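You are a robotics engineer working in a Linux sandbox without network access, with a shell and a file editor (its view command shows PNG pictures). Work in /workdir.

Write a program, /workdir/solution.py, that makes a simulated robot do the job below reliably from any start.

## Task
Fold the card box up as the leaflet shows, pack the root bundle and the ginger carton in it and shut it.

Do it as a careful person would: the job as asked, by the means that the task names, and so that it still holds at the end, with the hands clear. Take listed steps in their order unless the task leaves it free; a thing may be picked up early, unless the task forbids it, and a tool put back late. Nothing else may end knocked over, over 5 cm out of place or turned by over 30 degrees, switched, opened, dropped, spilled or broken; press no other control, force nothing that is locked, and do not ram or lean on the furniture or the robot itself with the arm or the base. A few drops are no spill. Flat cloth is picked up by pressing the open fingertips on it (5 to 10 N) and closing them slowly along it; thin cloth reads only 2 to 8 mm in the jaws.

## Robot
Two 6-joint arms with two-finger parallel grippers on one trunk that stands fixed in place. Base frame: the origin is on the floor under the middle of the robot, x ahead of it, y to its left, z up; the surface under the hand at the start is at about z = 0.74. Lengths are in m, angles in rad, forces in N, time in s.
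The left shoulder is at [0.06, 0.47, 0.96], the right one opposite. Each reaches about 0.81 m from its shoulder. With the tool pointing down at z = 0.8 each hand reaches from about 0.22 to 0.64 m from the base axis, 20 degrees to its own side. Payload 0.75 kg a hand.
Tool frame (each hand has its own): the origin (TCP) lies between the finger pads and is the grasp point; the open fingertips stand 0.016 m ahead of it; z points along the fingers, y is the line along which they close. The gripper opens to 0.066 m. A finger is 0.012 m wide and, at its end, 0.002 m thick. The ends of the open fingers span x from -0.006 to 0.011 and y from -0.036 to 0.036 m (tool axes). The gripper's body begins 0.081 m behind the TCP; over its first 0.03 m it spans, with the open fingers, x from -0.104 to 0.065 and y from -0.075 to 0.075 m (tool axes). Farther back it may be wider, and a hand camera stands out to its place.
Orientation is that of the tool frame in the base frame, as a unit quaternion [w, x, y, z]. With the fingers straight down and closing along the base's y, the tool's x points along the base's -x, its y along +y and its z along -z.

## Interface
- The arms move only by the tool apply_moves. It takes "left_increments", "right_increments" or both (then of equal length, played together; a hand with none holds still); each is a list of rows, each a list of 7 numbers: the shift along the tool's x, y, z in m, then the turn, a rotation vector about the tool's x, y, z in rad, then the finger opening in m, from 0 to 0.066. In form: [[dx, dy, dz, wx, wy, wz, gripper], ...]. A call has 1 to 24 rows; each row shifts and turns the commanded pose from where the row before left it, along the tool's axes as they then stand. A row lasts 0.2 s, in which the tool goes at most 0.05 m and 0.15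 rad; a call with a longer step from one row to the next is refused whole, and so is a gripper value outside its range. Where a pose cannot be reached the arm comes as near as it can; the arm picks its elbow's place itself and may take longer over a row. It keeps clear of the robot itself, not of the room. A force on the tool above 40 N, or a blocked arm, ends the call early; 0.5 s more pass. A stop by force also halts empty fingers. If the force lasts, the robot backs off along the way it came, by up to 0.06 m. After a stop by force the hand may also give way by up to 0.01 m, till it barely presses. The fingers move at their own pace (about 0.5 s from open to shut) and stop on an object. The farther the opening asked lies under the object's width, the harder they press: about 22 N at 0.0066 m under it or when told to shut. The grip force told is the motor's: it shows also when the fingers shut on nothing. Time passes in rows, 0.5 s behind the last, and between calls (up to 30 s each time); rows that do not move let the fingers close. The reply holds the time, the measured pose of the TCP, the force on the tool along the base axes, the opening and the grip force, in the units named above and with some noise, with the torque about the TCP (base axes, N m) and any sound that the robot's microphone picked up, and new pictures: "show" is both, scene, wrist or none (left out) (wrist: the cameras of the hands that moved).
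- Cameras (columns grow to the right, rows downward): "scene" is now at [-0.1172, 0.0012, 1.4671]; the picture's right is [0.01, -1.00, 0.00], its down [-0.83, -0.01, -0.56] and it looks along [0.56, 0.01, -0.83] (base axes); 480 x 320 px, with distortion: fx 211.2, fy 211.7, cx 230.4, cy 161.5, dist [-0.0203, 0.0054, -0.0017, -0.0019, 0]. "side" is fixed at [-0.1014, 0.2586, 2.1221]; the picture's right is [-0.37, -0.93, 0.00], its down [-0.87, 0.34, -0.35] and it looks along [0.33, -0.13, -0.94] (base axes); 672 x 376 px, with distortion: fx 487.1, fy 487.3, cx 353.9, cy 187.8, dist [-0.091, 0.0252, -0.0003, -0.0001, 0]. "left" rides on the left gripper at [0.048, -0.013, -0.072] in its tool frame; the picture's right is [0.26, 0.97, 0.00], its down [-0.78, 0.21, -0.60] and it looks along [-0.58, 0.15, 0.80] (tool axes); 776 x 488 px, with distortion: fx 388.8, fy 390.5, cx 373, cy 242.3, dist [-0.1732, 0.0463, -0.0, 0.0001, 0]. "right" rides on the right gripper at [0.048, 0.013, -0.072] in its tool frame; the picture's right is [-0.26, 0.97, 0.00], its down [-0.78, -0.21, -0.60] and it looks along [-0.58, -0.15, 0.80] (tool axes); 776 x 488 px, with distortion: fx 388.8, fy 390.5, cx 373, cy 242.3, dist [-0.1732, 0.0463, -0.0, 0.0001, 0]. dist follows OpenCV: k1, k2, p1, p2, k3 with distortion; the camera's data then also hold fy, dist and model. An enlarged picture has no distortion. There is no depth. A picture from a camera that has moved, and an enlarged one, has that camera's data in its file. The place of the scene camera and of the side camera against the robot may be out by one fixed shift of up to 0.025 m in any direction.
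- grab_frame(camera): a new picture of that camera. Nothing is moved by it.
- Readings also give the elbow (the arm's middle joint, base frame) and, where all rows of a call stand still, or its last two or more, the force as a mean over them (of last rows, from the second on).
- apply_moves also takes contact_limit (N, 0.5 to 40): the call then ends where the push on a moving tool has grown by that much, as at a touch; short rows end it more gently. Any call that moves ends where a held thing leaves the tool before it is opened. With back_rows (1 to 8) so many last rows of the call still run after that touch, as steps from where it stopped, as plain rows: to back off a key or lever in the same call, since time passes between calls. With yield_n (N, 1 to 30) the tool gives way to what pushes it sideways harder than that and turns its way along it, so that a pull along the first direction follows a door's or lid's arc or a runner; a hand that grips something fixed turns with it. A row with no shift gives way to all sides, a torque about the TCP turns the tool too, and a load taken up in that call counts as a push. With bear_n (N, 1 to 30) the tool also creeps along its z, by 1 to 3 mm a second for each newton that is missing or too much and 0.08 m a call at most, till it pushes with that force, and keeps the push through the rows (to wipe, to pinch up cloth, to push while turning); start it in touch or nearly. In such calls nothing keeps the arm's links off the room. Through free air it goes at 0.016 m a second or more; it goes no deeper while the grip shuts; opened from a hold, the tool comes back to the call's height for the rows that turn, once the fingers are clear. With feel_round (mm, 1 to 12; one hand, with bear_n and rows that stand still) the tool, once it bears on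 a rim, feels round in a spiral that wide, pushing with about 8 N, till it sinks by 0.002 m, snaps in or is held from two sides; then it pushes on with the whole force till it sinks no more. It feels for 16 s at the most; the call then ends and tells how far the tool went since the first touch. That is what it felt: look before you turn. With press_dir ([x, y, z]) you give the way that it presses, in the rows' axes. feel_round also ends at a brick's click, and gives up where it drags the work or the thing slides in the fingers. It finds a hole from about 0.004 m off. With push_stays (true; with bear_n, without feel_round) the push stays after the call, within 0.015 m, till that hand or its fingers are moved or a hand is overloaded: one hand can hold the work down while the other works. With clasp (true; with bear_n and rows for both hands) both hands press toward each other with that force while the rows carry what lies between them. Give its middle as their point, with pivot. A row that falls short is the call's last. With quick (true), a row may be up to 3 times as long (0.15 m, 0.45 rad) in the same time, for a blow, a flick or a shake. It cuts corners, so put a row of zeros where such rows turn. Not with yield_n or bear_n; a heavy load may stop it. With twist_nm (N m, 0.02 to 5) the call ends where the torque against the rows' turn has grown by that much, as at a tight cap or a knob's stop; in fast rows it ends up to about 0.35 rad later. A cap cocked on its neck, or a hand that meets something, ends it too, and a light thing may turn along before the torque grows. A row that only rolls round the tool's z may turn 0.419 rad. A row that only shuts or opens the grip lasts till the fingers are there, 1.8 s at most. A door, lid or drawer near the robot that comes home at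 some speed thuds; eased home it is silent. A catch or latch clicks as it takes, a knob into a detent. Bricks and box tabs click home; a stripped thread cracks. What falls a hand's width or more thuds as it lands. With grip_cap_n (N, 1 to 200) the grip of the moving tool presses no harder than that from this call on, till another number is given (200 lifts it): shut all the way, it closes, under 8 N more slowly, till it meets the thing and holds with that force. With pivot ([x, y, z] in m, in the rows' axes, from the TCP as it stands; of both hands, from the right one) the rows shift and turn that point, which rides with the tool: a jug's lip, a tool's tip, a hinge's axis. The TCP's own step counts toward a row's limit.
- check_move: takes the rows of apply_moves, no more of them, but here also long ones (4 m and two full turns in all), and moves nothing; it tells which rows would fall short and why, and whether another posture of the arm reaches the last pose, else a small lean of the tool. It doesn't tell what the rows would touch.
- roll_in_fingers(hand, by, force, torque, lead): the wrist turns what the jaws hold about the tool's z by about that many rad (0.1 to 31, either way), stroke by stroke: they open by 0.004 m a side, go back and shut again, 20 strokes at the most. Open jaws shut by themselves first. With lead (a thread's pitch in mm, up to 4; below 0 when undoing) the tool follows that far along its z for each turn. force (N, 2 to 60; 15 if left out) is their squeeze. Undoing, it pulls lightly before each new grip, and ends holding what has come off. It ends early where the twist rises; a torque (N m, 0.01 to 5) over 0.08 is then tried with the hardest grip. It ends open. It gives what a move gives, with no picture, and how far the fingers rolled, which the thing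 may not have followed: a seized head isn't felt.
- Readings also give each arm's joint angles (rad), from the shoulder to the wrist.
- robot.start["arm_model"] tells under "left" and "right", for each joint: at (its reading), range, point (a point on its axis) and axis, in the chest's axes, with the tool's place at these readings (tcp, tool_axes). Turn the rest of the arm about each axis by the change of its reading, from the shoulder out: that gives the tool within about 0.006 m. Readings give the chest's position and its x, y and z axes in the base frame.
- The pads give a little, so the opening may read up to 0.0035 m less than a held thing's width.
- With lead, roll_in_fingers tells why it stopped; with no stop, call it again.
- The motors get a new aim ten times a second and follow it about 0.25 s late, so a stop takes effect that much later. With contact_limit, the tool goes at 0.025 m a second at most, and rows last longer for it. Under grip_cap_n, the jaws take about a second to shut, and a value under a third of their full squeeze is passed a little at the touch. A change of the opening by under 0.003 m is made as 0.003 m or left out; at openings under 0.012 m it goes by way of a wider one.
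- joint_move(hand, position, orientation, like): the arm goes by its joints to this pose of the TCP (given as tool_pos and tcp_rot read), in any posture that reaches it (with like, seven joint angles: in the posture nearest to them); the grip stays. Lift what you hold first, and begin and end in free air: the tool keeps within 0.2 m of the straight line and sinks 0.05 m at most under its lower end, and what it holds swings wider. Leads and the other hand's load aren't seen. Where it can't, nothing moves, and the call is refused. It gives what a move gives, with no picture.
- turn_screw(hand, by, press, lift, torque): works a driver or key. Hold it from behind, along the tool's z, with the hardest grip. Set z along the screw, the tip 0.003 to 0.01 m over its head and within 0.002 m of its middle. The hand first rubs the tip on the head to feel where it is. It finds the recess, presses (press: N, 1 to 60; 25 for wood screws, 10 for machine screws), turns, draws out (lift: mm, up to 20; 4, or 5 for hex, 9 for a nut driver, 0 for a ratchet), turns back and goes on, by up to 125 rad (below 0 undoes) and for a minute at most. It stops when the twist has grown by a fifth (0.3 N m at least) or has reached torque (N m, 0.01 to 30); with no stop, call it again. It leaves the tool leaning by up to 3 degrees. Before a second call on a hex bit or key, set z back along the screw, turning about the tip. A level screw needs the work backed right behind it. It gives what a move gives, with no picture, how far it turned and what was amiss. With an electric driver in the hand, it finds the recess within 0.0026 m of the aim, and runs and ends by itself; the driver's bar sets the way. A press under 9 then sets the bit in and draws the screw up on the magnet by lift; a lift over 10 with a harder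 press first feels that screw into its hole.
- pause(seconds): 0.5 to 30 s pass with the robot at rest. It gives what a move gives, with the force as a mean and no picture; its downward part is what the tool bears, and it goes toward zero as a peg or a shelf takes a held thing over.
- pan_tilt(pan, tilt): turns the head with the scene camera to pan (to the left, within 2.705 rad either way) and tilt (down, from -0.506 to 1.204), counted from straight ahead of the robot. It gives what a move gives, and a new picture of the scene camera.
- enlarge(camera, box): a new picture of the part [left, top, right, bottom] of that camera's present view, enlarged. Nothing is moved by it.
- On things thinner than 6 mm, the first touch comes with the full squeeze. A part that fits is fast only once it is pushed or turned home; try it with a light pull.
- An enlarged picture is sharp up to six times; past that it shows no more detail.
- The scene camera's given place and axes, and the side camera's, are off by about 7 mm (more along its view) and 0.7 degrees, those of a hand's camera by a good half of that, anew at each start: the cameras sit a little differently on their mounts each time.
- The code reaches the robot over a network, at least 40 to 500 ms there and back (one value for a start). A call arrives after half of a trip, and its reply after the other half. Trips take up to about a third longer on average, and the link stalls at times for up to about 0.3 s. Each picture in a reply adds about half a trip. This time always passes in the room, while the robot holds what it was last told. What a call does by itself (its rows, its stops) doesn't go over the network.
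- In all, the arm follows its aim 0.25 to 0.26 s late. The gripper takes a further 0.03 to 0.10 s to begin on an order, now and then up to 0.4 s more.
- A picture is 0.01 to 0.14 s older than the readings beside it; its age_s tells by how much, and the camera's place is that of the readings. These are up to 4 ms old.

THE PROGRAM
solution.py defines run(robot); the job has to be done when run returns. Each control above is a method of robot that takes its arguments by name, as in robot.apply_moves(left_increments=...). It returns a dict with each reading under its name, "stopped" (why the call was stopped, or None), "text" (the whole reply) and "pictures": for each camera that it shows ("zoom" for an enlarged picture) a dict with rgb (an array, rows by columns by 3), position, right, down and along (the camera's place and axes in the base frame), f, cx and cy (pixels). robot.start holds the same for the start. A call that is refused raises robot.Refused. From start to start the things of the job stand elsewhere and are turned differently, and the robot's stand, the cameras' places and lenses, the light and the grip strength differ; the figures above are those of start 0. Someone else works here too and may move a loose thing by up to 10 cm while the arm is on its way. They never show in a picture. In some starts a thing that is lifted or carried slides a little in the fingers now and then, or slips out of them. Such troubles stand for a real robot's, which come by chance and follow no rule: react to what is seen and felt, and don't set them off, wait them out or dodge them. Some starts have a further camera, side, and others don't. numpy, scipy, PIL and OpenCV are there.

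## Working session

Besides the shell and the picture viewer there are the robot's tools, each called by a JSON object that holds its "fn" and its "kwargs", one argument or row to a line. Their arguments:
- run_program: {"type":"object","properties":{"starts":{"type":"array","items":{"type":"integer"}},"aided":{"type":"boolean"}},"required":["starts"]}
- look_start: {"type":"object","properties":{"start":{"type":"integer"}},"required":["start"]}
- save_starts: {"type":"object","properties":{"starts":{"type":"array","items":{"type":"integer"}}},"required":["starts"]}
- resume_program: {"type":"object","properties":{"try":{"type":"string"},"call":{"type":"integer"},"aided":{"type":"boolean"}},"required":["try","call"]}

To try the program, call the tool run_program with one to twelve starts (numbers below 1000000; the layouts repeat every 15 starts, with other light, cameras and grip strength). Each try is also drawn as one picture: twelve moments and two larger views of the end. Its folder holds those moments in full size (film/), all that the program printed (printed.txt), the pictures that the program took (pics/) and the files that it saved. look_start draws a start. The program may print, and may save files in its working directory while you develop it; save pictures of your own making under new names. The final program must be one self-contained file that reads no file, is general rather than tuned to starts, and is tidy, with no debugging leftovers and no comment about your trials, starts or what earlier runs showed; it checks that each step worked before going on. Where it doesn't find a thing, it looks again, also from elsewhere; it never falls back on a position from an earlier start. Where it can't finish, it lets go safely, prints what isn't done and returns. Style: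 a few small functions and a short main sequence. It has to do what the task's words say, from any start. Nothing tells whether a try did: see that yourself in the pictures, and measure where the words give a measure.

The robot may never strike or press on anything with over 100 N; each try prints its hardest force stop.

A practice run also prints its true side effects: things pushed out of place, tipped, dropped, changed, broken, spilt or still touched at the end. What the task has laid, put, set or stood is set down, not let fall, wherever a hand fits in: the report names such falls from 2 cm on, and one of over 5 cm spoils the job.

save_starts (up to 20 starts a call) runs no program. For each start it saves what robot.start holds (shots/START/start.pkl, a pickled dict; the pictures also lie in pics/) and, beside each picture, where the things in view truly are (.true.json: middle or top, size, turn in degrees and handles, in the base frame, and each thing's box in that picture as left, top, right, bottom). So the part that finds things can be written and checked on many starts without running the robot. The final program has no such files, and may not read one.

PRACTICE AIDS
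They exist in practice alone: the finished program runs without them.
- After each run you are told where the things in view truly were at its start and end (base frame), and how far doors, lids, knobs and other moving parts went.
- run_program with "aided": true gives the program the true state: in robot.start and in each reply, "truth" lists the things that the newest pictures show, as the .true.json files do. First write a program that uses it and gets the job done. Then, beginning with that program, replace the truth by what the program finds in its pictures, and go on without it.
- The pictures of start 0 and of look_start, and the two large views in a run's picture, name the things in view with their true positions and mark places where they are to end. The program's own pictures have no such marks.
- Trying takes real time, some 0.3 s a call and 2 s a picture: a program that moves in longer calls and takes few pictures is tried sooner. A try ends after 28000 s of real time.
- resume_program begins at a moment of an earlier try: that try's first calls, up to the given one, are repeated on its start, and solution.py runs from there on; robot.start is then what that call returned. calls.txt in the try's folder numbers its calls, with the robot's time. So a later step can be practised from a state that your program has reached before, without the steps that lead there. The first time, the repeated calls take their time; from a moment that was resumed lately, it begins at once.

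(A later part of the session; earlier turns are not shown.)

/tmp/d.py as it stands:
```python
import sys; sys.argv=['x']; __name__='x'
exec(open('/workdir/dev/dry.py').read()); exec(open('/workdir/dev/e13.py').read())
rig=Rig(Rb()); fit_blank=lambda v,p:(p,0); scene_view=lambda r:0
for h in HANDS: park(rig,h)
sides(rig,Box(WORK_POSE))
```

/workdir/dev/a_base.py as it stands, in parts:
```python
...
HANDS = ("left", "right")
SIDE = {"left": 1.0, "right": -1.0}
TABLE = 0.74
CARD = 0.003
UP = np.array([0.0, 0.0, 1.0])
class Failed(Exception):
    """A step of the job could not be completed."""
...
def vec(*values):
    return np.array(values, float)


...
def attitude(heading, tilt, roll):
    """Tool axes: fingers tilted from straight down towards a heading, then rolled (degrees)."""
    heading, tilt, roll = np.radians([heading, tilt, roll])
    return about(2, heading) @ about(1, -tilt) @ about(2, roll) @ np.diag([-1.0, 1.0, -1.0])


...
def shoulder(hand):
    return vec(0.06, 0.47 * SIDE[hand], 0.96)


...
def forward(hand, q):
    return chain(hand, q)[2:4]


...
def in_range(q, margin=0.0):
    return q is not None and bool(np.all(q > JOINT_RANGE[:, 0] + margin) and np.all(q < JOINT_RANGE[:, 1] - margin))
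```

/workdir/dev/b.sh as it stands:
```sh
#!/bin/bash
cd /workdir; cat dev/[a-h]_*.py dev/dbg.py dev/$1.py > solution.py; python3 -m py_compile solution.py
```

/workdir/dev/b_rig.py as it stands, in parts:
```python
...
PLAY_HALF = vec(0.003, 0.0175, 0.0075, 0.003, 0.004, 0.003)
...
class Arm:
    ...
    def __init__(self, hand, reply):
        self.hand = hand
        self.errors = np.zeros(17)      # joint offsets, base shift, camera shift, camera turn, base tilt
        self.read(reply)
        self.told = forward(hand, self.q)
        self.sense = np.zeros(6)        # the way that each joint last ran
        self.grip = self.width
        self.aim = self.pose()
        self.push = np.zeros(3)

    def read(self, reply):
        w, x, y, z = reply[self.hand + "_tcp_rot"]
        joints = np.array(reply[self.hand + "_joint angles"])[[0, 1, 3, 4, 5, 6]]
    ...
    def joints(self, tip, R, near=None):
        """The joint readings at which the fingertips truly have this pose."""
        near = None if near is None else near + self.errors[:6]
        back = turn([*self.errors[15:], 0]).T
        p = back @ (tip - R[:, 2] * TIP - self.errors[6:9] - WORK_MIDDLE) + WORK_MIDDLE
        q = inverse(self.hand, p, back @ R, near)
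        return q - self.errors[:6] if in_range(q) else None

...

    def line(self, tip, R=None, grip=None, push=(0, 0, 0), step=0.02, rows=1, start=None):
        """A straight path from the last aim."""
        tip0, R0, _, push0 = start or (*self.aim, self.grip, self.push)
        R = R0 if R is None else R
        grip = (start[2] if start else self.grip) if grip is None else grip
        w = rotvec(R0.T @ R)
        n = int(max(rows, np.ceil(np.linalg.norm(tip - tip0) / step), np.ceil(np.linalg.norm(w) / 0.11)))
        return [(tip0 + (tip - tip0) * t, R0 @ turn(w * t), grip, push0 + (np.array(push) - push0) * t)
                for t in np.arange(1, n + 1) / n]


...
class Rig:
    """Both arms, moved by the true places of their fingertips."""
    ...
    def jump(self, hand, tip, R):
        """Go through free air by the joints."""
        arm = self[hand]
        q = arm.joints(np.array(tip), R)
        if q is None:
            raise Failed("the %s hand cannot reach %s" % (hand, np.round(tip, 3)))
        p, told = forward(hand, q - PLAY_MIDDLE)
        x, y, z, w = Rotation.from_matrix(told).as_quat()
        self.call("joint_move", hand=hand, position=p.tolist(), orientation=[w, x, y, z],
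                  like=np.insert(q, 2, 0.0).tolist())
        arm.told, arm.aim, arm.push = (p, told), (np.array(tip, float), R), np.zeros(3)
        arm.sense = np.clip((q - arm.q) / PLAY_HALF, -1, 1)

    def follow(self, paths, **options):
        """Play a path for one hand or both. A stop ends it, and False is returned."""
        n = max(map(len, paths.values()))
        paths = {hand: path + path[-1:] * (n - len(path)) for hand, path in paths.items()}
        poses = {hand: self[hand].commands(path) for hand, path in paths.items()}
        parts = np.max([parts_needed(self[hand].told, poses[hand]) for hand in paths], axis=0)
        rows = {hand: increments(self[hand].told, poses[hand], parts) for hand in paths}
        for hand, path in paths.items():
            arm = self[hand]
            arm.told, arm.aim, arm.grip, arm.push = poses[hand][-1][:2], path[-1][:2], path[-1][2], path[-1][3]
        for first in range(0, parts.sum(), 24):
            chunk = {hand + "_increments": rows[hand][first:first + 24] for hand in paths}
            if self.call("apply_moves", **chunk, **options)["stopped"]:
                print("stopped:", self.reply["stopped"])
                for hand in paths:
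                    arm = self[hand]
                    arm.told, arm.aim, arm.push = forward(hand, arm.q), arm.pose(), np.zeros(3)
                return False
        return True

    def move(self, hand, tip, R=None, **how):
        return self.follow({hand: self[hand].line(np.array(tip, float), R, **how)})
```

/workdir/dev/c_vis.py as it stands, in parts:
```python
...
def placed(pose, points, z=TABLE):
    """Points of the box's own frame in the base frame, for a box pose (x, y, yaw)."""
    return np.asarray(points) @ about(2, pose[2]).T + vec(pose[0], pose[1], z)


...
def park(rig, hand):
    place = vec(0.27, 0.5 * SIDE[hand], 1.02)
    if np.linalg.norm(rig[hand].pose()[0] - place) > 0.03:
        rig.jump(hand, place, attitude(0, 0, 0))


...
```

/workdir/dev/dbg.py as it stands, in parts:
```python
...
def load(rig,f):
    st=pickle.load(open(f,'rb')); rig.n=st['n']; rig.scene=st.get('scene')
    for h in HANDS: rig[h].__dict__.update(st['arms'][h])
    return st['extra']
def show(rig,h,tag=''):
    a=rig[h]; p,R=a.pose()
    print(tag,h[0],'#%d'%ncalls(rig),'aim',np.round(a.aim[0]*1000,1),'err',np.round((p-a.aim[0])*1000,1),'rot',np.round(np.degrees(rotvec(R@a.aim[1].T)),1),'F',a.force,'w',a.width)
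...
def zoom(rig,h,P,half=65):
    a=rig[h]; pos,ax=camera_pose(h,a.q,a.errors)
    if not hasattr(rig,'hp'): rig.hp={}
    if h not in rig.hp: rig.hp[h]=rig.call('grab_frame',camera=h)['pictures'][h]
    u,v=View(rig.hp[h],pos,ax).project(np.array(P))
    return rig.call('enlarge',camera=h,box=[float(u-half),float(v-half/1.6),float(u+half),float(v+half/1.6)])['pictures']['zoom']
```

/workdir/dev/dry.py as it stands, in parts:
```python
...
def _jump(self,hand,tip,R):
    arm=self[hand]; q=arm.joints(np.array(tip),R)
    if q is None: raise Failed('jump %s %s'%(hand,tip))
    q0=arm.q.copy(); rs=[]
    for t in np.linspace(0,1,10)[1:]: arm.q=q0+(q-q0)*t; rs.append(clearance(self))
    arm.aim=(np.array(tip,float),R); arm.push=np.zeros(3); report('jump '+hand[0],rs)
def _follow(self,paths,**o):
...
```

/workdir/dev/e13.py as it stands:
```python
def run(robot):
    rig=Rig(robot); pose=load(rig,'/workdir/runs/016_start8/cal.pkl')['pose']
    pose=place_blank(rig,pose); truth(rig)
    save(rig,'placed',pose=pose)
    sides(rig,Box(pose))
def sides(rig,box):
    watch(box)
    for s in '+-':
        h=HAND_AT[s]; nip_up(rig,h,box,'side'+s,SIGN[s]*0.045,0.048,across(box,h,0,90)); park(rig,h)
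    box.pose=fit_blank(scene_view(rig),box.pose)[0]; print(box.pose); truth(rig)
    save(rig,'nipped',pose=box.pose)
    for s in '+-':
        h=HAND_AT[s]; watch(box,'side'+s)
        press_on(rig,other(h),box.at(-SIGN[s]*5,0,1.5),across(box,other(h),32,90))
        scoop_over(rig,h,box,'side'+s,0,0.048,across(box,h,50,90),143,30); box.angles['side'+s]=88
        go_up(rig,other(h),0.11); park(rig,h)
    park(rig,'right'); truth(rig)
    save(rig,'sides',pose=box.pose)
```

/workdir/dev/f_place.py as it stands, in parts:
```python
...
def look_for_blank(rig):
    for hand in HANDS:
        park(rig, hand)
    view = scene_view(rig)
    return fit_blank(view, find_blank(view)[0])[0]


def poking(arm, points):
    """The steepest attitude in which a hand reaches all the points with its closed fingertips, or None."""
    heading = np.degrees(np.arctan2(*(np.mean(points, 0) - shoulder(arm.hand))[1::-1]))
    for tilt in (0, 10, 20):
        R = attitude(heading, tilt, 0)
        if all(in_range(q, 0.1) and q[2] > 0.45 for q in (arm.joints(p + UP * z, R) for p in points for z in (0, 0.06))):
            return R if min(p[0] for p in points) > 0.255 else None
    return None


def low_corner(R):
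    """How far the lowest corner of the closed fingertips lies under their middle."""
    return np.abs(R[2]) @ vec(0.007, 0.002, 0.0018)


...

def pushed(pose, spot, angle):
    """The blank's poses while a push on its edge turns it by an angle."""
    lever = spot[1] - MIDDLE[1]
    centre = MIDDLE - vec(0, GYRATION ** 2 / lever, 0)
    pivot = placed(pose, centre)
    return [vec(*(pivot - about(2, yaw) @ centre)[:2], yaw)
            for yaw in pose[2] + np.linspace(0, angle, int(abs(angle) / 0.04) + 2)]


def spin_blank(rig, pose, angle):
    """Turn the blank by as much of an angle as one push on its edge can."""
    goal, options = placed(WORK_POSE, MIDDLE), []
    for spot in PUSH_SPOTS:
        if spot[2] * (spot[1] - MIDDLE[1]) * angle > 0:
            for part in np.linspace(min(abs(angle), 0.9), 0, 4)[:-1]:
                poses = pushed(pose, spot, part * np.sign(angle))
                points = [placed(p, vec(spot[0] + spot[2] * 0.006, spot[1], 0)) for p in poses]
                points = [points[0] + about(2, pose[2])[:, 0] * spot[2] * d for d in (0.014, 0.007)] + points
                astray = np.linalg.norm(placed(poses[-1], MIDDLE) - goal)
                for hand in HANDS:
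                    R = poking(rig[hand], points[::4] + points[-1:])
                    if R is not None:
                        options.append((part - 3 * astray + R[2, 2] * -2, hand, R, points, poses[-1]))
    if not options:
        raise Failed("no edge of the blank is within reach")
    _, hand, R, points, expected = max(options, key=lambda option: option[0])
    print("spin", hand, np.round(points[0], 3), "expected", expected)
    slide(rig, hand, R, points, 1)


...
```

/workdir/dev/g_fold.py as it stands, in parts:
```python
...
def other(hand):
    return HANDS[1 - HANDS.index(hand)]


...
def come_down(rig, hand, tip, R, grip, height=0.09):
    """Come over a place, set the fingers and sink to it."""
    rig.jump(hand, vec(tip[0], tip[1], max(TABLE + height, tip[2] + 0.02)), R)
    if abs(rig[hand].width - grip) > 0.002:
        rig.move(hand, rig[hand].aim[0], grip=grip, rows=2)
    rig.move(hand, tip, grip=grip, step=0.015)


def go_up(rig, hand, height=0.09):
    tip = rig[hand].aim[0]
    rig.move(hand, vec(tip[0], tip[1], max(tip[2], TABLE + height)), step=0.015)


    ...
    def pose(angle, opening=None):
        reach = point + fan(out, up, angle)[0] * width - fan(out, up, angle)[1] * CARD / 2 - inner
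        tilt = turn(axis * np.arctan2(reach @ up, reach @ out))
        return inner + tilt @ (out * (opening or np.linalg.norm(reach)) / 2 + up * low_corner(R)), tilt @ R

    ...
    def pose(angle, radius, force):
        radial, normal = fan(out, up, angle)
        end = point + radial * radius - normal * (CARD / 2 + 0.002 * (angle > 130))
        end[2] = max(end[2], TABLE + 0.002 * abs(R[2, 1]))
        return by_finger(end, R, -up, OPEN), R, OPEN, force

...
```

```bash
cd /workdir/dev; python3 - <<'E'
import re
s=open('b_rig.py').read()
s=s.replace("""        self.push = np.zeros(3)

    def read""","""        self.push = np.zeros(3)
        self.halted = True              # whether the pose that it was last told is only a guess

    def read""")
s=s.replace("""        arm.sense = np.clip((q - arm.q) / PLAY_HALF, -1, 1)
""","""        arm.sense, arm.halted = np.clip((q - arm.q) / PLAY_HALF, -1, 1), False
""")
s=s.replace("""                    arm.told, arm.aim, arm.push = forward(hand, arm.q), arm.pose(), np.zeros(3)
""","""                    arm.told, arm.aim, arm.push, arm.halted = forward(hand, arm.q), arm.pose(), np.zeros(3), True
""")
s=s.replace("""    def line(self""","""    def can_follow(self, path):
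        q = self.q
        for tip, R, *_ in path:
            last, q = q, self.joints(tip, R, q)
            if not in_range(q, 0.03) or np.abs(q - last).max() > 0.4:
                return False
        return True

    def line(self""")
s=s.rstrip()+'''

    def travel(self, hand, tip, R, grip=None):
        """Go through free air, in a straight line where the arm can."""
        arm = self[hand]
        path = arm.line(np.array(tip, float), R, grip, step=0.04)
        if arm.halted or not arm.can_follow(path):
            self.jump(hand, tip, R)
            path = arm.line(np.array(tip, float), R, grip) * (grip is not None and abs(arm.width - grip) > 0.002)
        if path:
            self.follow({hand: path})
'''
open('b_rig.py','w').write(s)
s=open('c_vis.py').read()
s=s.replace("        rig.jump(hand, place, attitude(0, 0, 0))","        rig.travel(hand, place, attitude(0, 0, 0))")
open('c_vis.py','w').write(s)
s=open('g_fold.py').read()
s=s.replace("""    rig.jump(hand, vec(tip[0], tip[1], max(TABLE + height, tip[2] + 0.02)), R)
    if abs(rig[hand].width - grip) > 0.002:
        rig.move(hand, rig[hand].aim[0], grip=grip, rows=2)
""","""    rig.travel(hand, vec(tip[0], tip[1], max(TABLE + height, tip[2] + 0.02)), R, grip)
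""")
open('g_fold.py','w').write(s)
s=open('dry.py').read()
s=s.replace("arm.push=np.zeros(3); report","arm.push=np.zeros(3); arm.halted=False; report")
open('dry.py','w').write(s)
s=open('dbg.py').read()
s=s.replace("    for h in HANDS: rig[h].__dict__.update(st['arms'][h])","    for h in HANDS: rig[h].halted=False; rig[h].__dict__.update(st['arms'][h])")
open('dbg.py','w').write(s)
s=open('e13.py').read()
s=s.replace("go_up(rig,other(h),0.11); park(rig,h)","park(rig,h); go_up(rig,other(h),0.11); park(rig,other(h))").replace("other(h),32,90","other(h),27,90")
open('e13.py','w').write(s)
E
python3 /tmp/d.py; ./b.sh e13
```

```text
nipped
raised
free
nipped
raised
free
[ 0.36   -0.01   -1.5708]
under
sweep
sweep
   move r scoop_over<sides: Lrail-Rf+1=15
sweep
   move r scoop_over<sides: Lrail-Rf+1=7 Lf-1-Rf+1=17
sweep
held
   move r scoop_over<sides: Lrail-Rf+1=7
free
under
sweep
sweep
   move l scoop_over<sides: Lf-1-Rrail=15
sweep
   move l scoop_over<sides: Lf-1-Rrail=7
sweep
held
   move l scoop_over<sides: Lf-1-Rrail=7
free
```

{"fn": "resume_program", "kwargs": {
  "try": "016_start8",
  "call": 35,
  "aided": true
}}

```text
start 8: the program crashed; ended at 241 s after 96 calls; force stops 16, the hardest at 40 N; side effects: none; picture: runs/023_start8/film.png
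truly, at the start (base frame, m): card box middle [0.403, 0.006, 0.741], turned -164.0 degrees; root bundle middle [0.356, 0.323, 0.751], turned -51.0 degrees; card box inside top [0.403, 0.004, 0.743], turned -164.0 degrees; ginger carton middle [0.389, -0.432, 0.75], turned 77.0 degrees; card box right front ear middle [0.278, 0.077, 0.741], turned to -0.0 degrees (shut 90.0, open 0.0); card box right back ear middle [0.334, -0.118, 0.741], turned to 0.0 degrees (shut 90.0, open 0.0); card box right lid wing middle [0.371, -0.21, 0.741], turned to 0.0 degrees (shut 90.0, open 0.0); card box front wall middle [0.375, 0.103, 0.741], turned to -0.0 degrees (shut 90.0, open 0.0); card box wall top middle [0.367, 0.129, 0.741], turned to -0.0 degrees (shut 90.0, open 0.0); card box right side middle [0.306, -0.022, 0.741], turned to -0.0 degrees (shut 90.0, open 0.0); card box inner wall middle [0.36, 0.155, 0.741], turned to 0.0 degrees (shut 90.0, open 0.0); card box lid middle [0.457, -0.183, 0.741], turned to 0.0 degrees (shut 90.0, open 0.0); card box back wall middle [0.431, -0.091, 0.741], turned to -0.0 degrees (shut 90.0, open 0.0); card box lid flap middle [0.483, -0.27, 0.741], turned to 0.0 degrees (shut 90.0, open 0.0); card box left front ear middle [0.471, 0.132, 0.741], turned to -0.0 degrees (shut 90.0, open 0.0); card box left side middle [0.5, 0.034, 0.741], turned to -0.0 degrees (shut 90.0, open 0.0)
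truly, at the end (base frame, m): card box middle [0.403, 0.006, 0.741], turned -164.0 degrees; root bundle middle [0.356, 0.323, 0.751], turned -51.0 degrees; card box inside top [0.403, 0.004, 0.743], turned -164.0 degrees; ginger carton middle [0.389, -0.432, 0.75], turned 77.0 degrees; card box right lid wing middle [0.371, -0.21, 0.741], turned to 0.0 degrees (shut 90.0, open 0.0); card box lid flap middle [0.483, -0.27, 0.741], turned to 0.0 degrees (shut 90.0, open 0.0)
truly, parts that move: card box right front ear turns from 90 (shut) to 0 (open) degrees: -0 at the start, -0 to -0 on the way, -0 at the end; card box right back ear turns from 90 (shut) to 0 (open) degrees: 0 at the start, 0 to 0 on the way, 0 at the end; card box right lid wing turns from 90 (shut) to 0 (open) degrees: 0 at the start, 0 to 0 on the way, 0 at the end; card box front wall turns from 90 (shut) to 0 (open) degrees: -0 at the start, -0 to -0 on the way, -0 at the end; card box wall top turns from 90 (shut) to 0 (open) degrees: -0 at the start, -0 to -0 on the way, -0 at the end; card box right side turns from 90 (shut) to 0 (open) degrees: -0 at the start, -0 to -0 on the way, -0 at the end; card box inner wall turns from 90 (shut) to 0 (open) degrees: 0 at the start, 0 to 0 on the way, 0 at the end; card box lid turns from 90 (shut) to 0 (open) degrees: 0 at the start, 0 to 0 on the way, 0 at the end
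pose is now the measured one
blank at [ 0.4003  0.0051 -2.8663]
spin right [ 0.337 -0.257  0.74 ] expected [ 0.4354  0.0362 -1.9663]
stopped: stopped in row 6 (right hand): the force on the tool passed its limit at 40 N (the readings are from after the stop); the commanded pose is now the measured one
blank at [ 0.4003  0.0051 -2.8664]
spin right [ 0.337 -0.257  0.74 ] expected [ 0.4354  0.0362 -1.9664]
stopped: stopped in row 6 (right hand): the force on the tool passed its limit at 40 N (the readings are from after the stop); the commanded pose is now the measured one
blank at [ 0.4003  0.0051 -2.8662]
spin right [ 0.337 -0.257  0.74 ] expected [ 0.4354  0.0362 -1.9662]
stopped: stopped in row 6 (right hand): the force on the tool passed its limit at 40 N (the readings are from after the stop); the commanded pose is now the measured one
blank at [ 0.4003  0.0051 -2.8664]
spin right [ 0.337 -0.257  0.74 ] expected [ 0.4354  0.0362 -1.9664]
stopped: stopped in row 6 (right hand): the force on the tool passed its limit at 40 N (the readings are from after the stop); the commanded pose is now the measured one
blank at [ 0.4003  0.0051 -2.8666]
spin right [ 0.337 -0.257  0.74 ] expected [ 0.4354  0.0362 -1.9666]
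stopped: stopped in row 6 (right hand): the force on the tool passed its limit at 40 N (the readings are from after the stop); the commanded pose is now the measured one
blank at [ 0.4003  0.0051 -2.8665]
spin right [ 0.337 -0.257  0.74 ] expected [ 0.4354  0.0362 -1.9665]
stopped: stopped in row 6 (right hand): the force on the tool passed its limit at 40 N (the readings are from after the stop); the commanded pose is now the measured one
blank at [ 0.4003  0.005  -2.8663]
spin right [ 0.337 -0.257  0.74 ] expected [ 0.4354  0.0361 -1.9663]
stopped: stopped in row 7 (right hand): the force on the tool passed its limit at 40 N (the readings are from after the stop); the commanded pose is now the measured one
blank at [ 0.4003  0.0051 -2.8663]
Traceback (most recent call last):
  File "solution.py", line 889, in run
    pose=place_blank(rig,pose); truth(rig)
  File "solution.py", line 720, in place_blank
    raise Failed("the blank could not be brought to the work place")
<run_path>.Failed: the blank could not be brought to the work place
```

View /workdir/runs/023_start8/film.png

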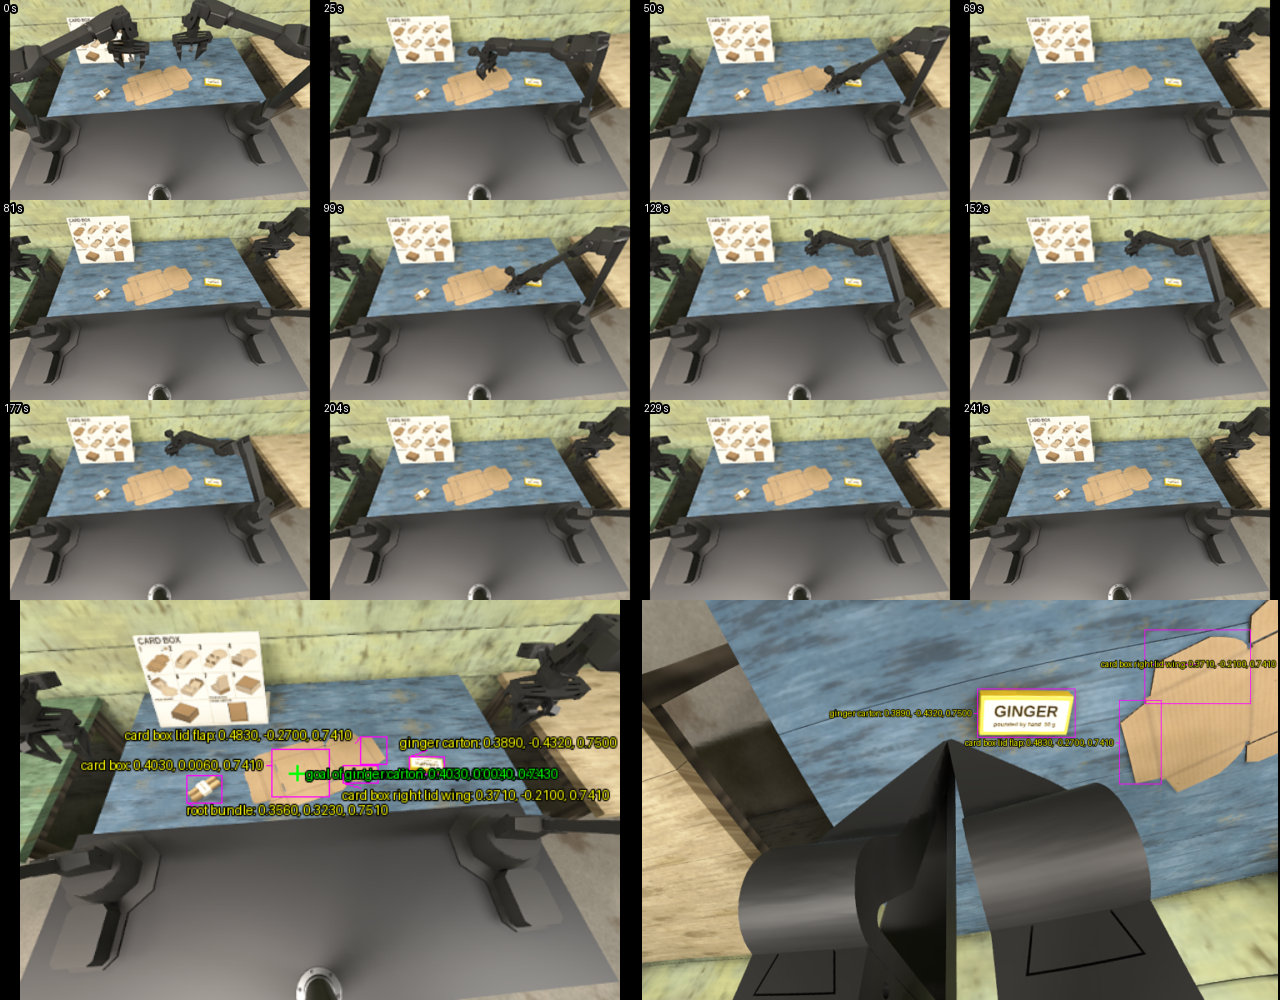

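```bash
cd /workdir; sed -n 34,48p runs/023_start8/calls.txt | cut -c1-330; head -8 runs/023_start8/printed.txt
```

```text
34 44.0 s grab_frame
35 44.1 s grab_frame
36 46.3 s joint_move
37 47.7 s apply_moves
38 49.6 s apply_moves
39 54.0 s apply_moves
40 56.3 s joint_move
41 56.4 s grab_frame
42 58.7 s joint_move
43 60.1 s apply_moves
44 61.8 s apply_moves
45 66.4 s apply_moves
46 68.7 s joint_move
47 68.8 s grab_frame
48 71.1 s joint_move
spin right [ 0.337 -0.257  0.74 ] expected [ 0.4354  0.0362 -1.9665]
stopped: stopped in row 7 (right hand): the force on the tool passed its limit at 40 N (the readings are from after the stop); the commanded pose is now the measured one
blank at [ 0.4003  0.0051 -2.8665]
spin right [ 0.337 -0.257  0.74 ] expected [ 0.4354  0.0362 -1.9665]
stopped: stopped in row 6 (right hand): the force on the tool passed its limit at 40 N (the readings are from after the stop); the commanded pose is now the measured one
blank at [ 0.4003  0.0051 -2.8664]
spin right [ 0.337 -0.257  0.74 ] expected [ 0.4354  0.0362 -1.9664]
stopped: stopped in row 6 (right hand): the force on the tool passed its limit at 40 N (the readings are from after the stop); the commanded pose is now the measured one
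```

```bash
cd /workdir/dev; cat > e14.py <<'E'
def slide(rig, hand, R, points, press):
    print(R.round(2),low_corner(R))
    points = [p + UP * low_corner(R) for p in points]
    rig.jump(hand, points[0] + UP * 0.06, R)
    rig.move(hand, points[0] + UP * 0.005, grip=0.0, step=0.015); show(rig,hand)
    for p in ([points[0]] * 2 + points)[:9]:
        ok=rig.follow({hand: [(p, R, 0.0, -UP * press)]}); show(rig,hand); print('     ',rig[hand].sense.round(1),rig[hand].q.round(3))
        if not ok: break
    zoom(rig,hand,rig[hand].pose()[0],120)
def run(robot):
    rig=Rig(robot); pose=load(rig,'/workdir/runs/016_start8/cal.pkl')['pose']
    spin_blank(rig,pose,1.2)
E
./b.sh e14
```

```text
(no output)
```

{"fn": "resume_program", "kwargs": {
  "try": "016_start8",
  "call": 35
}}

```text
start 8: the program ran to its end; ended at 51 s after 8 calls; force stops 1, the hardest at 40 N; side effects: none; picture: runs/024_start8/film.png
truly, at the start (base frame, m): card box middle [0.403, 0.006, 0.741], turned -164.0 degrees; root bundle middle [0.356, 0.323, 0.751], turned -51.0 degrees; card box inside top [0.403, 0.004, 0.743], turned -164.0 degrees; ginger carton middle [0.389, -0.432, 0.75], turned 77.0 degrees; card box right front ear middle [0.278, 0.077, 0.741], turned to -0.0 degrees (shut 90.0, open 0.0); card box right back ear middle [0.334, -0.118, 0.741], turned to 0.0 degrees (shut 90.0, open 0.0); card box right lid wing middle [0.371, -0.21, 0.741], turned to 0.0 degrees (shut 90.0, open 0.0); card box front wall middle [0.375, 0.103, 0.741], turned to -0.0 degrees (shut 90.0, open 0.0); card box wall top middle [0.367, 0.129, 0.741], turned to -0.0 degrees (shut 90.0, open 0.0); card box right side middle [0.306, -0.022, 0.741], turned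 to -0.0 degrees (shut 90.0, open 0.0); card box inner wall middle [0.36, 0.155, 0.741], turned to 0.0 degrees (shut 90.0, open 0.0); card box lid middle [0.457, -0.183, 0.741], turned to 0.0 degrees (shut 90.0, open 0.0); card box back wall middle [0.431, -0.091, 0.741], turned to -0.0 degrees (shut 90.0, open 0.0); card box lid flap middle [0.483, -0.27, 0.741], turned to 0.0 degrees (shut 90.0, open 0.0); card box left front ear middle [0.471, 0.132, 0.741], turned to -0.0 degrees (shut 90.0, open 0.0); card box left side middle [0.5, 0.034, 0.741], turned to -0.0 degrees (shut 90.0, open 0.0)
truly, at the end (base frame, m): card box middle [0.403, 0.006, 0.741], turned -164.0 degrees; root bundle middle [0.356, 0.323, 0.751], turned -51.0 degrees; card box inside top [0.403, 0.004, 0.743], turned -164.0 degrees; ginger carton middle [0.389, -0.432, 0.75], turned 77.0 degrees; card box right lid wing middle [0.371, -0.21, 0.741], turned to 0.0 degrees (shut 90.0, open 0.0); card box right back ear middle [0.334, -0.118, 0.741], turned to 0.0 degrees (shut 90.0, open 0.0); card box lid middle [0.457, -0.183, 0.741], turned to 0.0 degrees (shut 90.0, open 0.0); card box lid flap middle [0.483, -0.27, 0.741], turned to 0.0 degrees (shut 90.0, open 0.0); card box back wall middle [0.431, -0.091, 0.741], turned to -0.0 degrees (shut 90.0, open 0.0); card box left lid wing middle [0.545, -0.16, 0.741], turned to 0.0 degrees (shut 90.0, open 0.0); card box right side middle [0.306, -0.022, 0.741], turned to -0.0 degrees (shut 90.0, open 0.0); card box left back ear middle [0.527, -0.062, 0.741], turned to 0.0 degrees (shut 90.0, open 0.0); card box left side middle [0.5, 0.034, 0.741], turned to -0.0 degrees (shut 90.0, open 0.0); card box right front ear middle [0.278, 0.077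, 0.741], turned to -0.0 degrees (shut 90.0, open 0.0); card box front wall middle [0.375, 0.103, 0.741], turned to -0.0 degrees (shut 90.0, open 0.0); card box wall top middle [0.367, 0.129, 0.741], turned to -0.0 degrees (shut 90.0, open 0.0)
truly, parts that move: card box right front ear turns from 90 (shut) to 0 (open) degrees: -0 at the start, -0 to -0 on the way, -0 at the end; card box right back ear turns from 90 (shut) to 0 (open) degrees: 0 at the start, 0 to 0 on the way, 0 at the end; card box right lid wing turns from 90 (shut) to 0 (open) degrees: 0 at the start, 0 to 0 on the way, 0 at the end; card box front wall turns from 90 (shut) to 0 (open) degrees: -0 at the start, -0 to -0 on the way, -0 at the end; card box wall top turns from 90 (shut) to 0 (open) degrees: -0 at the start, -0 to -0 on the way, -0 at the end; card box right side turns from 90 (shut) to 0 (open) degrees: -0 at the start, -0 to -0 on the way, -0 at the end; card box inner wall turns from 90 (shut) to 0 (open) degrees: 0 at the start, 0 to 0 on the way, 0 at the end; card box lid turns from 90 (shut) to 0 (open) degrees: 0 at the start, 0 to 0 on the way, 0 at the end
spin right [ 0.337 -0.257  0.74 ] expected [ 0.4354  0.0362 -1.9665]
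[[-0.81 -0.5   0.3 ]
 [-0.47  0.86  0.17]
 [-0.34  0.   -0.94]] 0.004085587720694316
 r #37 aim [ 336.8 -257.   749.1] err [0.4 2.8 2.5] rot [0.4 0.4 0.2] F [-0.1  2.3  4.6] w 0.0
 r #38 aim [ 336.8 -257.   744.1] err [-1.1  0.7  2.2] rot [0.2 0.4 0.2] F [-0.5  3.1  6.3] w 0.0
      [ 0.7  1.   1.  -1.  -1.   1. ] [ 0.684  0.339  2.395 -0.564  0.044  0.731]
 r #39 aim [ 336.8 -257.   744.1] err [-0.5  1.2  2.7] rot [0.2 0.2 0.3] F [-2.7  1.8  9.7] w 0.0
      [ 1.  1.  1. -1. -1.  1.] [ 0.685  0.338  2.396 -0.611  0.042  0.777]
 r #40 aim [ 336.8 -257.   744.1] err [-0.6  1.2  2.7] rot [0.2 0.2 0.5] F [-2.5  0.7  9.6] w 0.0
      [ 1.  1.  1. -1. -1.  1.] [ 0.685  0.338  2.396 -0.6    0.041  0.764]
stopped: stopped in row 1 (right hand): the force on the tool passed its limit at 40 N (the readings are from after the stop); the commanded pose is now the measured one
 r #41 aim [ 338.4 -254.5  746.1] err [0. 0. 0.] rot [0. 0. 0.] F [-1.1 -1.7  2.1] w 0.0007
      [-1.  1. -1. -1.  1.  1.] [ 0.688  0.345  2.38  -0.556  0.06   0.72 ]
```

```bash
cd /workdir/dev; python3 - <<'E'
s=open('f_place.py').read()
a=s.index('def poking'); b=s.index('def low_corner')
s=s[:a]+'''def poking(hand, point):
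    """Tool axes for a fingertip at a point: upright close by, leaning out where the arm would be stretched."""
    x, y, _ = point - shoulder(hand)
    return attitude(np.degrees(np.arctan2(y, x)), np.clip((np.hypot(x, y) - 0.47) * 270, 0, 30), 0)


def within_reach(hand, points):
    reach = np.linalg.norm((np.array(points) - shoulder(hand))[:, :2], axis=1)
    return min(p[0] for p in points) > 0.255 and 0.27 < reach.min() and reach.max() < 0.63


'''+s[b:]
a=s.index('def slide'); b=s.index('def pushed')
s=s[:a]+'''def slide(rig, hand, points, press):
    """Put the closed fingertips down on the first point and slide them through the others."""
    path = [(p + UP * low_corner(poking(hand, p)), poking(hand, p), 0.0, -UP * press) for p in points]
    come_down(rig, hand, path[0][0] + UP * 0.005, path[0][1], 0.0)
    rig.follow({hand: path[:1] * 2 + path})
    go_up(rig, hand)


def drag_blank(rig, pose, shift):
    """Draw the blank along the table with a fingertip on it."""
    spots = [placed(pose, vec(x, y, 0), TABLE + CARD) for x in (0, 0.05, -0.05) for y in (0, 0.05, -0.05, 0.17, 0.23)]
    options = [(np.linalg.norm(p + shift / 2 - shoulder(hand) - vec(0.35, -0.3 * SIDE[hand], 0)), hand, p)
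               for hand in HANDS for p in spots if within_reach(hand, [p, p + shift])]
    if not options:
        raise Failed("the blank is out of reach")
    _, hand, p = min(options, key=lambda option: option[0])
    slide(rig, hand, [p + shift * t for t in np.linspace(0, 1, int(np.linalg.norm(shift) / 0.008) + 2)], 4)


'''+s[b:]
s=s.replace('''                for hand in HANDS:
                    R = poking(rig[hand], points[::4] + points[-1:])
                    if R is not None:
                        options.append((part - 3 * astray + R[2, 2] * -2, hand, R, points, poses[-1]))
''','''                options += [(part - 3 * astray - np.linalg.norm(points[-1] - shoulder(hand)), hand, points, poses[-1])
                            for hand in HANDS if within_reach(hand, points)]
''').replace('_, hand, R, points, expected','_, hand, points, expected').replace('slide(rig, hand, R, points, 1)','slide(rig, hand, points, 1)')
open('f_place.py','w').write(s)
E
./b.sh e13
```

```text
(no output)
```

{"fn": "resume_program", "kwargs": {
  "try": "016_start8",
  "call": 35,
  "aided": true
}}

```text
start 8: the program crashed; ended at 213 s after 96 calls; force stops 14, the hardest at 40 N; side effects: none; picture: runs/025_start8/film.png
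truly, at the start (base frame, m): card box middle [0.403, 0.006, 0.741], turned -164.0 degrees; root bundle middle [0.356, 0.323, 0.751], turned -51.0 degrees; card box inside top [0.403, 0.004, 0.743], turned -164.0 degrees; ginger carton middle [0.389, -0.432, 0.75], turned 77.0 degrees; card box right front ear middle [0.278, 0.077, 0.741], turned to -0.0 degrees (shut 90.0, open 0.0); card box right back ear middle [0.334, -0.118, 0.741], turned to 0.0 degrees (shut 90.0, open 0.0); card box right lid wing middle [0.371, -0.21, 0.741], turned to 0.0 degrees (shut 90.0, open 0.0); card box front wall middle [0.375, 0.103, 0.741], turned to -0.0 degrees (shut 90.0, open 0.0); card box wall top middle [0.367, 0.129, 0.741], turned to -0.0 degrees (shut 90.0, open 0.0); card box right side middle [0.306, -0.022, 0.741], turned to -0.0 degrees (shut 90.0, open 0.0); card box inner wall middle [0.36, 0.155, 0.741], turned to 0.0 degrees (shut 90.0, open 0.0); card box lid middle [0.457, -0.183, 0.741], turned to 0.0 degrees (shut 90.0, open 0.0); card box back wall middle [0.431, -0.091, 0.741], turned to -0.0 degrees (shut 90.0, open 0.0); card box lid flap middle [0.483, -0.27, 0.741], turned to 0.0 degrees (shut 90.0, open 0.0); card box left front ear middle [0.471, 0.132, 0.741], turned to -0.0 degrees (shut 90.0, open 0.0); card box left side middle [0.5, 0.034, 0.741], turned to -0.0 degrees (shut 90.0, open 0.0)
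truly, at the end (base frame, m): card box middle [0.357, 0.011, 0.742], turned -126.0 degrees; root bundle middle [0.356, 0.323, 0.751], turned -51.0 degrees; card box inside top [0.358, 0.01, 0.743], turned -126.0 degrees; ginger carton middle [0.389, -0.432, 0.75], turned 77.0 degrees
truly, parts that move: card box right front ear turns from 90 (shut) to 0 (open) degrees: -0 at the start, -0 to -0 on the way, 0 at the end; card box right back ear turns from 90 (shut) to 0 (open) degrees: 0 at the start, 0 to 0 on the way, 0 at the end; card box right lid wing turns from 90 (shut) to 0 (open) degrees: 0 at the start, 0 to 0.3 on the way, 0.3 at the end; card box front wall turns from 90 (shut) to 0 (open) degrees: -0 at the start, -0 to -0 on the way, 0 at the end; card box wall top turns from 90 (shut) to 0 (open) degrees: -0 at the start, -0 to -0 on the way, 0 at the end; card box right side turns from 90 (shut) to 0 (open) degrees: -0 at the start, -0 to 0.1 on the way, 0.1 at the end; card box inner wall turns from 90 (shut) to 0 (open) degrees: 0 at the start, 0 to 0 on the way, -0 at the end; card box lid turns from 90 (shut) to 0 (open) degrees: 0 at the start, 0 to 0.1 on the way, 0 at the end
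pose is now the measured one
blank at [ 0.3542  0.0106 -2.2008]
spin right [ 0.466 -0.235  0.74 ] expected [ 0.3634  0.0311 -1.7808]
stopped: stopped in row 7 (right hand): the force on the tool passed its limit at 40 N (the readings are from after the stop); the commanded pose is now the measured one
blank at [ 0.3543  0.0106 -2.2006]
spin right [ 0.466 -0.235  0.74 ] expected [ 0.3634  0.0311 -1.7807]
stopped: stopped in row 7 (right hand): the force on the tool passed its limit at 40 N (the readings are from after the stop); the commanded pose is now the measured one
blank at [ 0.3542  0.0106 -2.2006]
spin right [ 0.466 -0.235  0.74 ] expected [ 0.3634  0.0311 -1.7807]
stopped: stopped in row 7 (right hand): the force on the tool passed its limit at 40 N (the readings are from after the stop); the commanded pose is now the measured one
blank at [ 0.3542  0.0107 -2.2008]
spin right [ 0.466 -0.235  0.74 ] expected [ 0.3634  0.0312 -1.7808]
stopped: stopped in row 7 (right hand): the force on the tool passed its limit at 40 N (the readings are from after the stop); the commanded pose is now the measured one
blank at [ 0.3542  0.0107 -2.2006]
spin right [ 0.466 -0.235  0.74 ] expected [ 0.3634  0.0312 -1.7807]
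stopped: stopped in row 7 (right hand): the force on the tool passed its limit at 40 N (the readings are from after the stop); the commanded pose is now the measured one
blank at [ 0.3542  0.0107 -2.2008]
spin right [ 0.466 -0.235  0.74 ] expected [ 0.3634  0.0312 -1.7808]
stopped: stopped in row 7 (right hand): the force on the tool passed its limit at 40 N (the readings are from after the stop); the commanded pose is now the measured one
blank at [ 0.3543  0.0107 -2.2008]
spin right [ 0.466 -0.235  0.74 ] expected [ 0.3634  0.0312 -1.7808]
stopped: stopped in row 7 (right hand): the force on the tool passed its limit at 40 N (the readings are from after the stop); the commanded pose is now the measured one
blank at [ 0.3543  0.0107 -2.2009]
Traceback (most recent call last):
  File "solution.py", line 886, in run
    pose=place_blank(rig,pose); truth(rig)
  File "solution.py", line 717, in place_blank
    raise Failed("the blank could not be brought to the work place")
<run_path>.Failed: the blank could not be brought to the work place
```

```bash
cd /workdir/dev; head -12 ../runs/025_start8/printed.txt; sed -n 36,56p ../runs/025_start8/calls.txt | tr '\n' ';'; cat > e14.py <<'E'
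def slide(rig, hand, points, press):
    path = [(p + UP * low_corner(poking(hand, p)), poking(hand, p), 0.0, -UP * press) for p in points]
    come_down(rig, hand, path[0][0] + UP * 0.005, path[0][1], 0.0)
    for p in (path[:1] + path)[:9]:
        ok=rig.follow({hand: [p]}); show(rig,hand); print('     ',rig[hand].sense.round(1),rig[hand].q.round(3))
        if not ok: break
    zoom(rig,hand,rig[hand].pose()[0],120)
def run(robot):
    rig=Rig(robot); load(rig,'/workdir/runs/016_start8/cal.pkl')
    for h in HANDS: rig[h].read(robot.start); rig[h].halted=True
    spin_blank(rig,vec(0.3542,0.0106,-2.2008),0.63)
E
./b.sh e14
```

```text
spin right [ 0.337 -0.257  0.74 ] expected [ 0.4354  0.0362 -1.9665]
stopped: stopped in row 9 (right hand): the force on the tool passed its limit at 40 N (the readings are from after the stop); the commanded pose is now the measured one
blank at [ 0.4052  0.0072 -2.8146]
spin left [0.507 0.153 0.74 ] expected [ 0.3203 -0.0543 -2.2146]
blank at [ 0.3265 -0.0642 -2.3638]
blank at [ 0.3542  0.0106 -2.2009]
spin right [ 0.466 -0.235  0.74 ] expected [ 0.3634  0.0311 -1.7808]
stopped: stopped in row 7 (right hand): the force on the tool passed its limit at 40 N (the readings are from after the stop); the commanded pose is now the measured one
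blank at [ 0.3542  0.0107 -2.2007]
spin right [ 0.466 -0.235  0.74 ] expected [ 0.3634  0.0312 -1.7808]
stopped: stopped in row 7 (right hand): the force on the tool passed its limit at 40 N (the readings are from after the stop); the commanded pose is now the measured one
blank at [ 0.3543  0.0107 -2.201 ]
36 46.3 s apply_moves;37 48.1 s apply_moves;38 50.4 s apply_moves;39 52.4 s apply_moves;40 54.0 s joint_move;41 54.0 s grab_frame;42 57.2 s apply_moves;43 59.1 s apply_moves;44 63.8 s apply_moves;45 65.6 s apply_moves;46 68.4 s apply_moves;47 68.5 s grab_frame;48 71.2 s apply_moves;49 73.0 s apply_moves;50 77.1 s apply_moves;51 78.9 s apply_moves;52 81.8 s apply_moves;53 81.9 s grab_frame;54 84.7 s apply_moves;55 86.4 s apply_moves;56 88.2 s apply_moves;
```

{"fn": "resume_program", "kwargs": {
  "try": "025_start8",
  "call": 53
}}

```text
start 8: the program ran to its end; ended at 90 s after 9 calls; force stops 2, the hardest at 40 N; side effects: none; picture: runs/026_start8/film.png
truly, at the start (base frame, m): card box middle [0.403, 0.006, 0.741], turned -164.0 degrees; root bundle middle [0.356, 0.323, 0.751], turned -51.0 degrees; card box inside top [0.403, 0.004, 0.743], turned -164.0 degrees; ginger carton middle [0.389, -0.432, 0.75], turned 77.0 degrees; card box right front ear middle [0.278, 0.077, 0.741], turned to -0.0 degrees (shut 90.0, open 0.0); card box right back ear middle [0.334, -0.118, 0.741], turned to 0.0 degrees (shut 90.0, open 0.0); card box right lid wing middle [0.371, -0.21, 0.741], turned to 0.0 degrees (shut 90.0, open 0.0); card box front wall middle [0.375, 0.103, 0.741], turned to -0.0 degrees (shut 90.0, open 0.0); card box wall top middle [0.367, 0.129, 0.741], turned to -0.0 degrees (shut 90.0, open 0.0); card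 box right side middle [0.306, -0.022, 0.741], turned to -0.0 degrees (shut 90.0, open 0.0); card box inner wall middle [0.36, 0.155, 0.741], turned to 0.0 degrees (shut 90.0, open 0.0); card box lid middle [0.457, -0.183, 0.741], turned to 0.0 degrees (shut 90.0, open 0.0); card box back wall middle [0.431, -0.091, 0.741], turned to -0.0 degrees (shut 90.0, open 0.0); card box lid flap middle [0.483, -0.27, 0.741], turned to 0.0 degrees (shut 90.0, open 0.0); card box left front ear middle [0.471, 0.132, 0.741], turned to -0.0 degrees (shut 90.0, open 0.0); card box left side middle [0.5, 0.034, 0.741], turned to -0.0 degrees (shut 90.0, open 0.0)
truly, at the end (base frame, m): card box middle [0.357, 0.011, 0.742], turned -126.0 degrees; root bundle middle [0.356, 0.323, 0.751], turned -51.0 degrees; card box inside top [0.358, 0.01, 0.743], turned -126.0 degrees; ginger carton middle [0.389, -0.432, 0.75], turned 77.0 degrees; card box right lid wing middle [0.466, -0.179, 0.742], turned to 0.3 degrees (shut 90.0, open 0.0); card box lid middle [0.516, -0.104, 0.741], turned to 0.0 degrees (shut 90.0, open 0.0); card box lid flap middle [0.59, -0.157, 0.742], turned to 0.3 degrees (shut 90.0, open 0.0); card box right back ear middle [0.379, -0.129, 0.742], turned to 0.0 degrees (shut 90.0, open 0.0); card box back wall middle [0.438, -0.048, 0.742], turned to -0.0 degrees (shut 90.0, open 0.0); card box left lid wing middle [0.571, -0.032, 0.742], turned to 0.1 degrees (shut 90.0, open 0.0); card box right side middle [0.298, -0.071, 0.742], turned to 0.1 degrees (shut 90.0, open 0.0); card box left back ear middle [0.497, 0.034, 0.742], turned to 0.0 degrees (shut 90.0, open 0.0); card box left side middle [0.415, 0.093, 0.742], turned to 0.2 degrees (shut 90.0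, open 0.0); card box right front ear middle [0.215, -0.011, 0.742], turned to 0.0 degrees (shut 90.0, open 0.0); card box front wall middle [0.275, 0.07, 0.742], turned to 0.0 degrees (shut 90.0, open 0.0); card box wall top middle [0.253, 0.086, 0.742], turned to 0.0 degrees (shut 90.0, open 0.0)
truly, parts that move: card box right front ear turns from 90 (shut) to 0 (open) degrees: -0 at the start, -0 to -0 on the way, 0 at the end; card box right back ear turns from 90 (shut) to 0 (open) degrees: 0 at the start, 0 to 0 on the way, 0 at the end; card box right lid wing turns from 90 (shut) to 0 (open) degrees: 0 at the start, 0 to 0.3 on the way, 0.3 at the end; card box front wall turns from 90 (shut) to 0 (open) degrees: -0 at the start, -0 to -0 on the way, 0 at the end; card box wall top turns from 90 (shut) to 0 (open) degrees: -0 at the start, -0 to -0 on the way, 0 at the end; card box right side turns from 90 (shut) to 0 (open) degrees: -0 at the start, -0 to 0.1 on the way, 0.1 at the end; card box inner wall turns from 90 (shut) to 0 (open) degrees: 0 at the start, 0 to 0 on the way, -0 at the end; card box lid turns from 90 (shut) to 0 (open) degrees: 0 at the start, 0 to 0.1 on the way, 0 at the end
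spin right [ 0.466 -0.235  0.74 ] expected [ 0.3634  0.0311 -1.7808]
 r #38 aim [ 466.1 -234.8  741.8] err [-0.4 -0.5  0.5] rot [-0.  -0.   0.1] F [ 3.7  2.1 10.5] w 0.0
      [-0.8  1.   1.  -0.1 -1.   1. ] [ 0.519  0.699  1.579  0.035  0.828 -0.018]
 r #39 aim [ 466.1 -234.8  741.8] err [-0.2 -0.4  0.5] rot [-0.1  0.2  0.1] F [-19.7 -11.1  10. ] w 0.0
      [-0.7  1.  -0.9  0.6 -0.8  1. ] [ 0.518  0.702  1.574  0.036  0.834 -0.019]
 r #40 aim [ 470.3 -229.1  742. ] err [-2.5 -4.5  0.3] rot [-0.8  1.1 -0.2] F [-8.6 -8.3 18.7] w 0.0002
      [ 1.   1.  -1.   0.5 -1.   1. ] [ 0.52   0.704  1.57   0.033  0.828 -0.018]
 r #41 aim [ 474.4 -223.4  742.2] err [-2.1 -4.8  0.4] rot [-0.8  0.9 -0.2] F [ 4.2 -0.3 13.9] w 0.0
      [ 1.   0.4  1.   1.  -1.   1. ] [ 0.526  0.702  1.572  0.03   0.795 -0.015]
stopped: stopped in row 1 (right hand): the force on the tool passed its limit at 40 N (the readings are from after the stop); the commanded pose is now the measured one
 r #42 aim [ 475.5 -225.1  743. ] err [0. 0. 0.] rot [0. 0. 0.] F [1.4 0.9 1.2] w 0.0
      [ 1.  1.  1.  1. -1. -1.] [ 0.527  0.699  1.578  0.033  0.767 -0.02 ]
```

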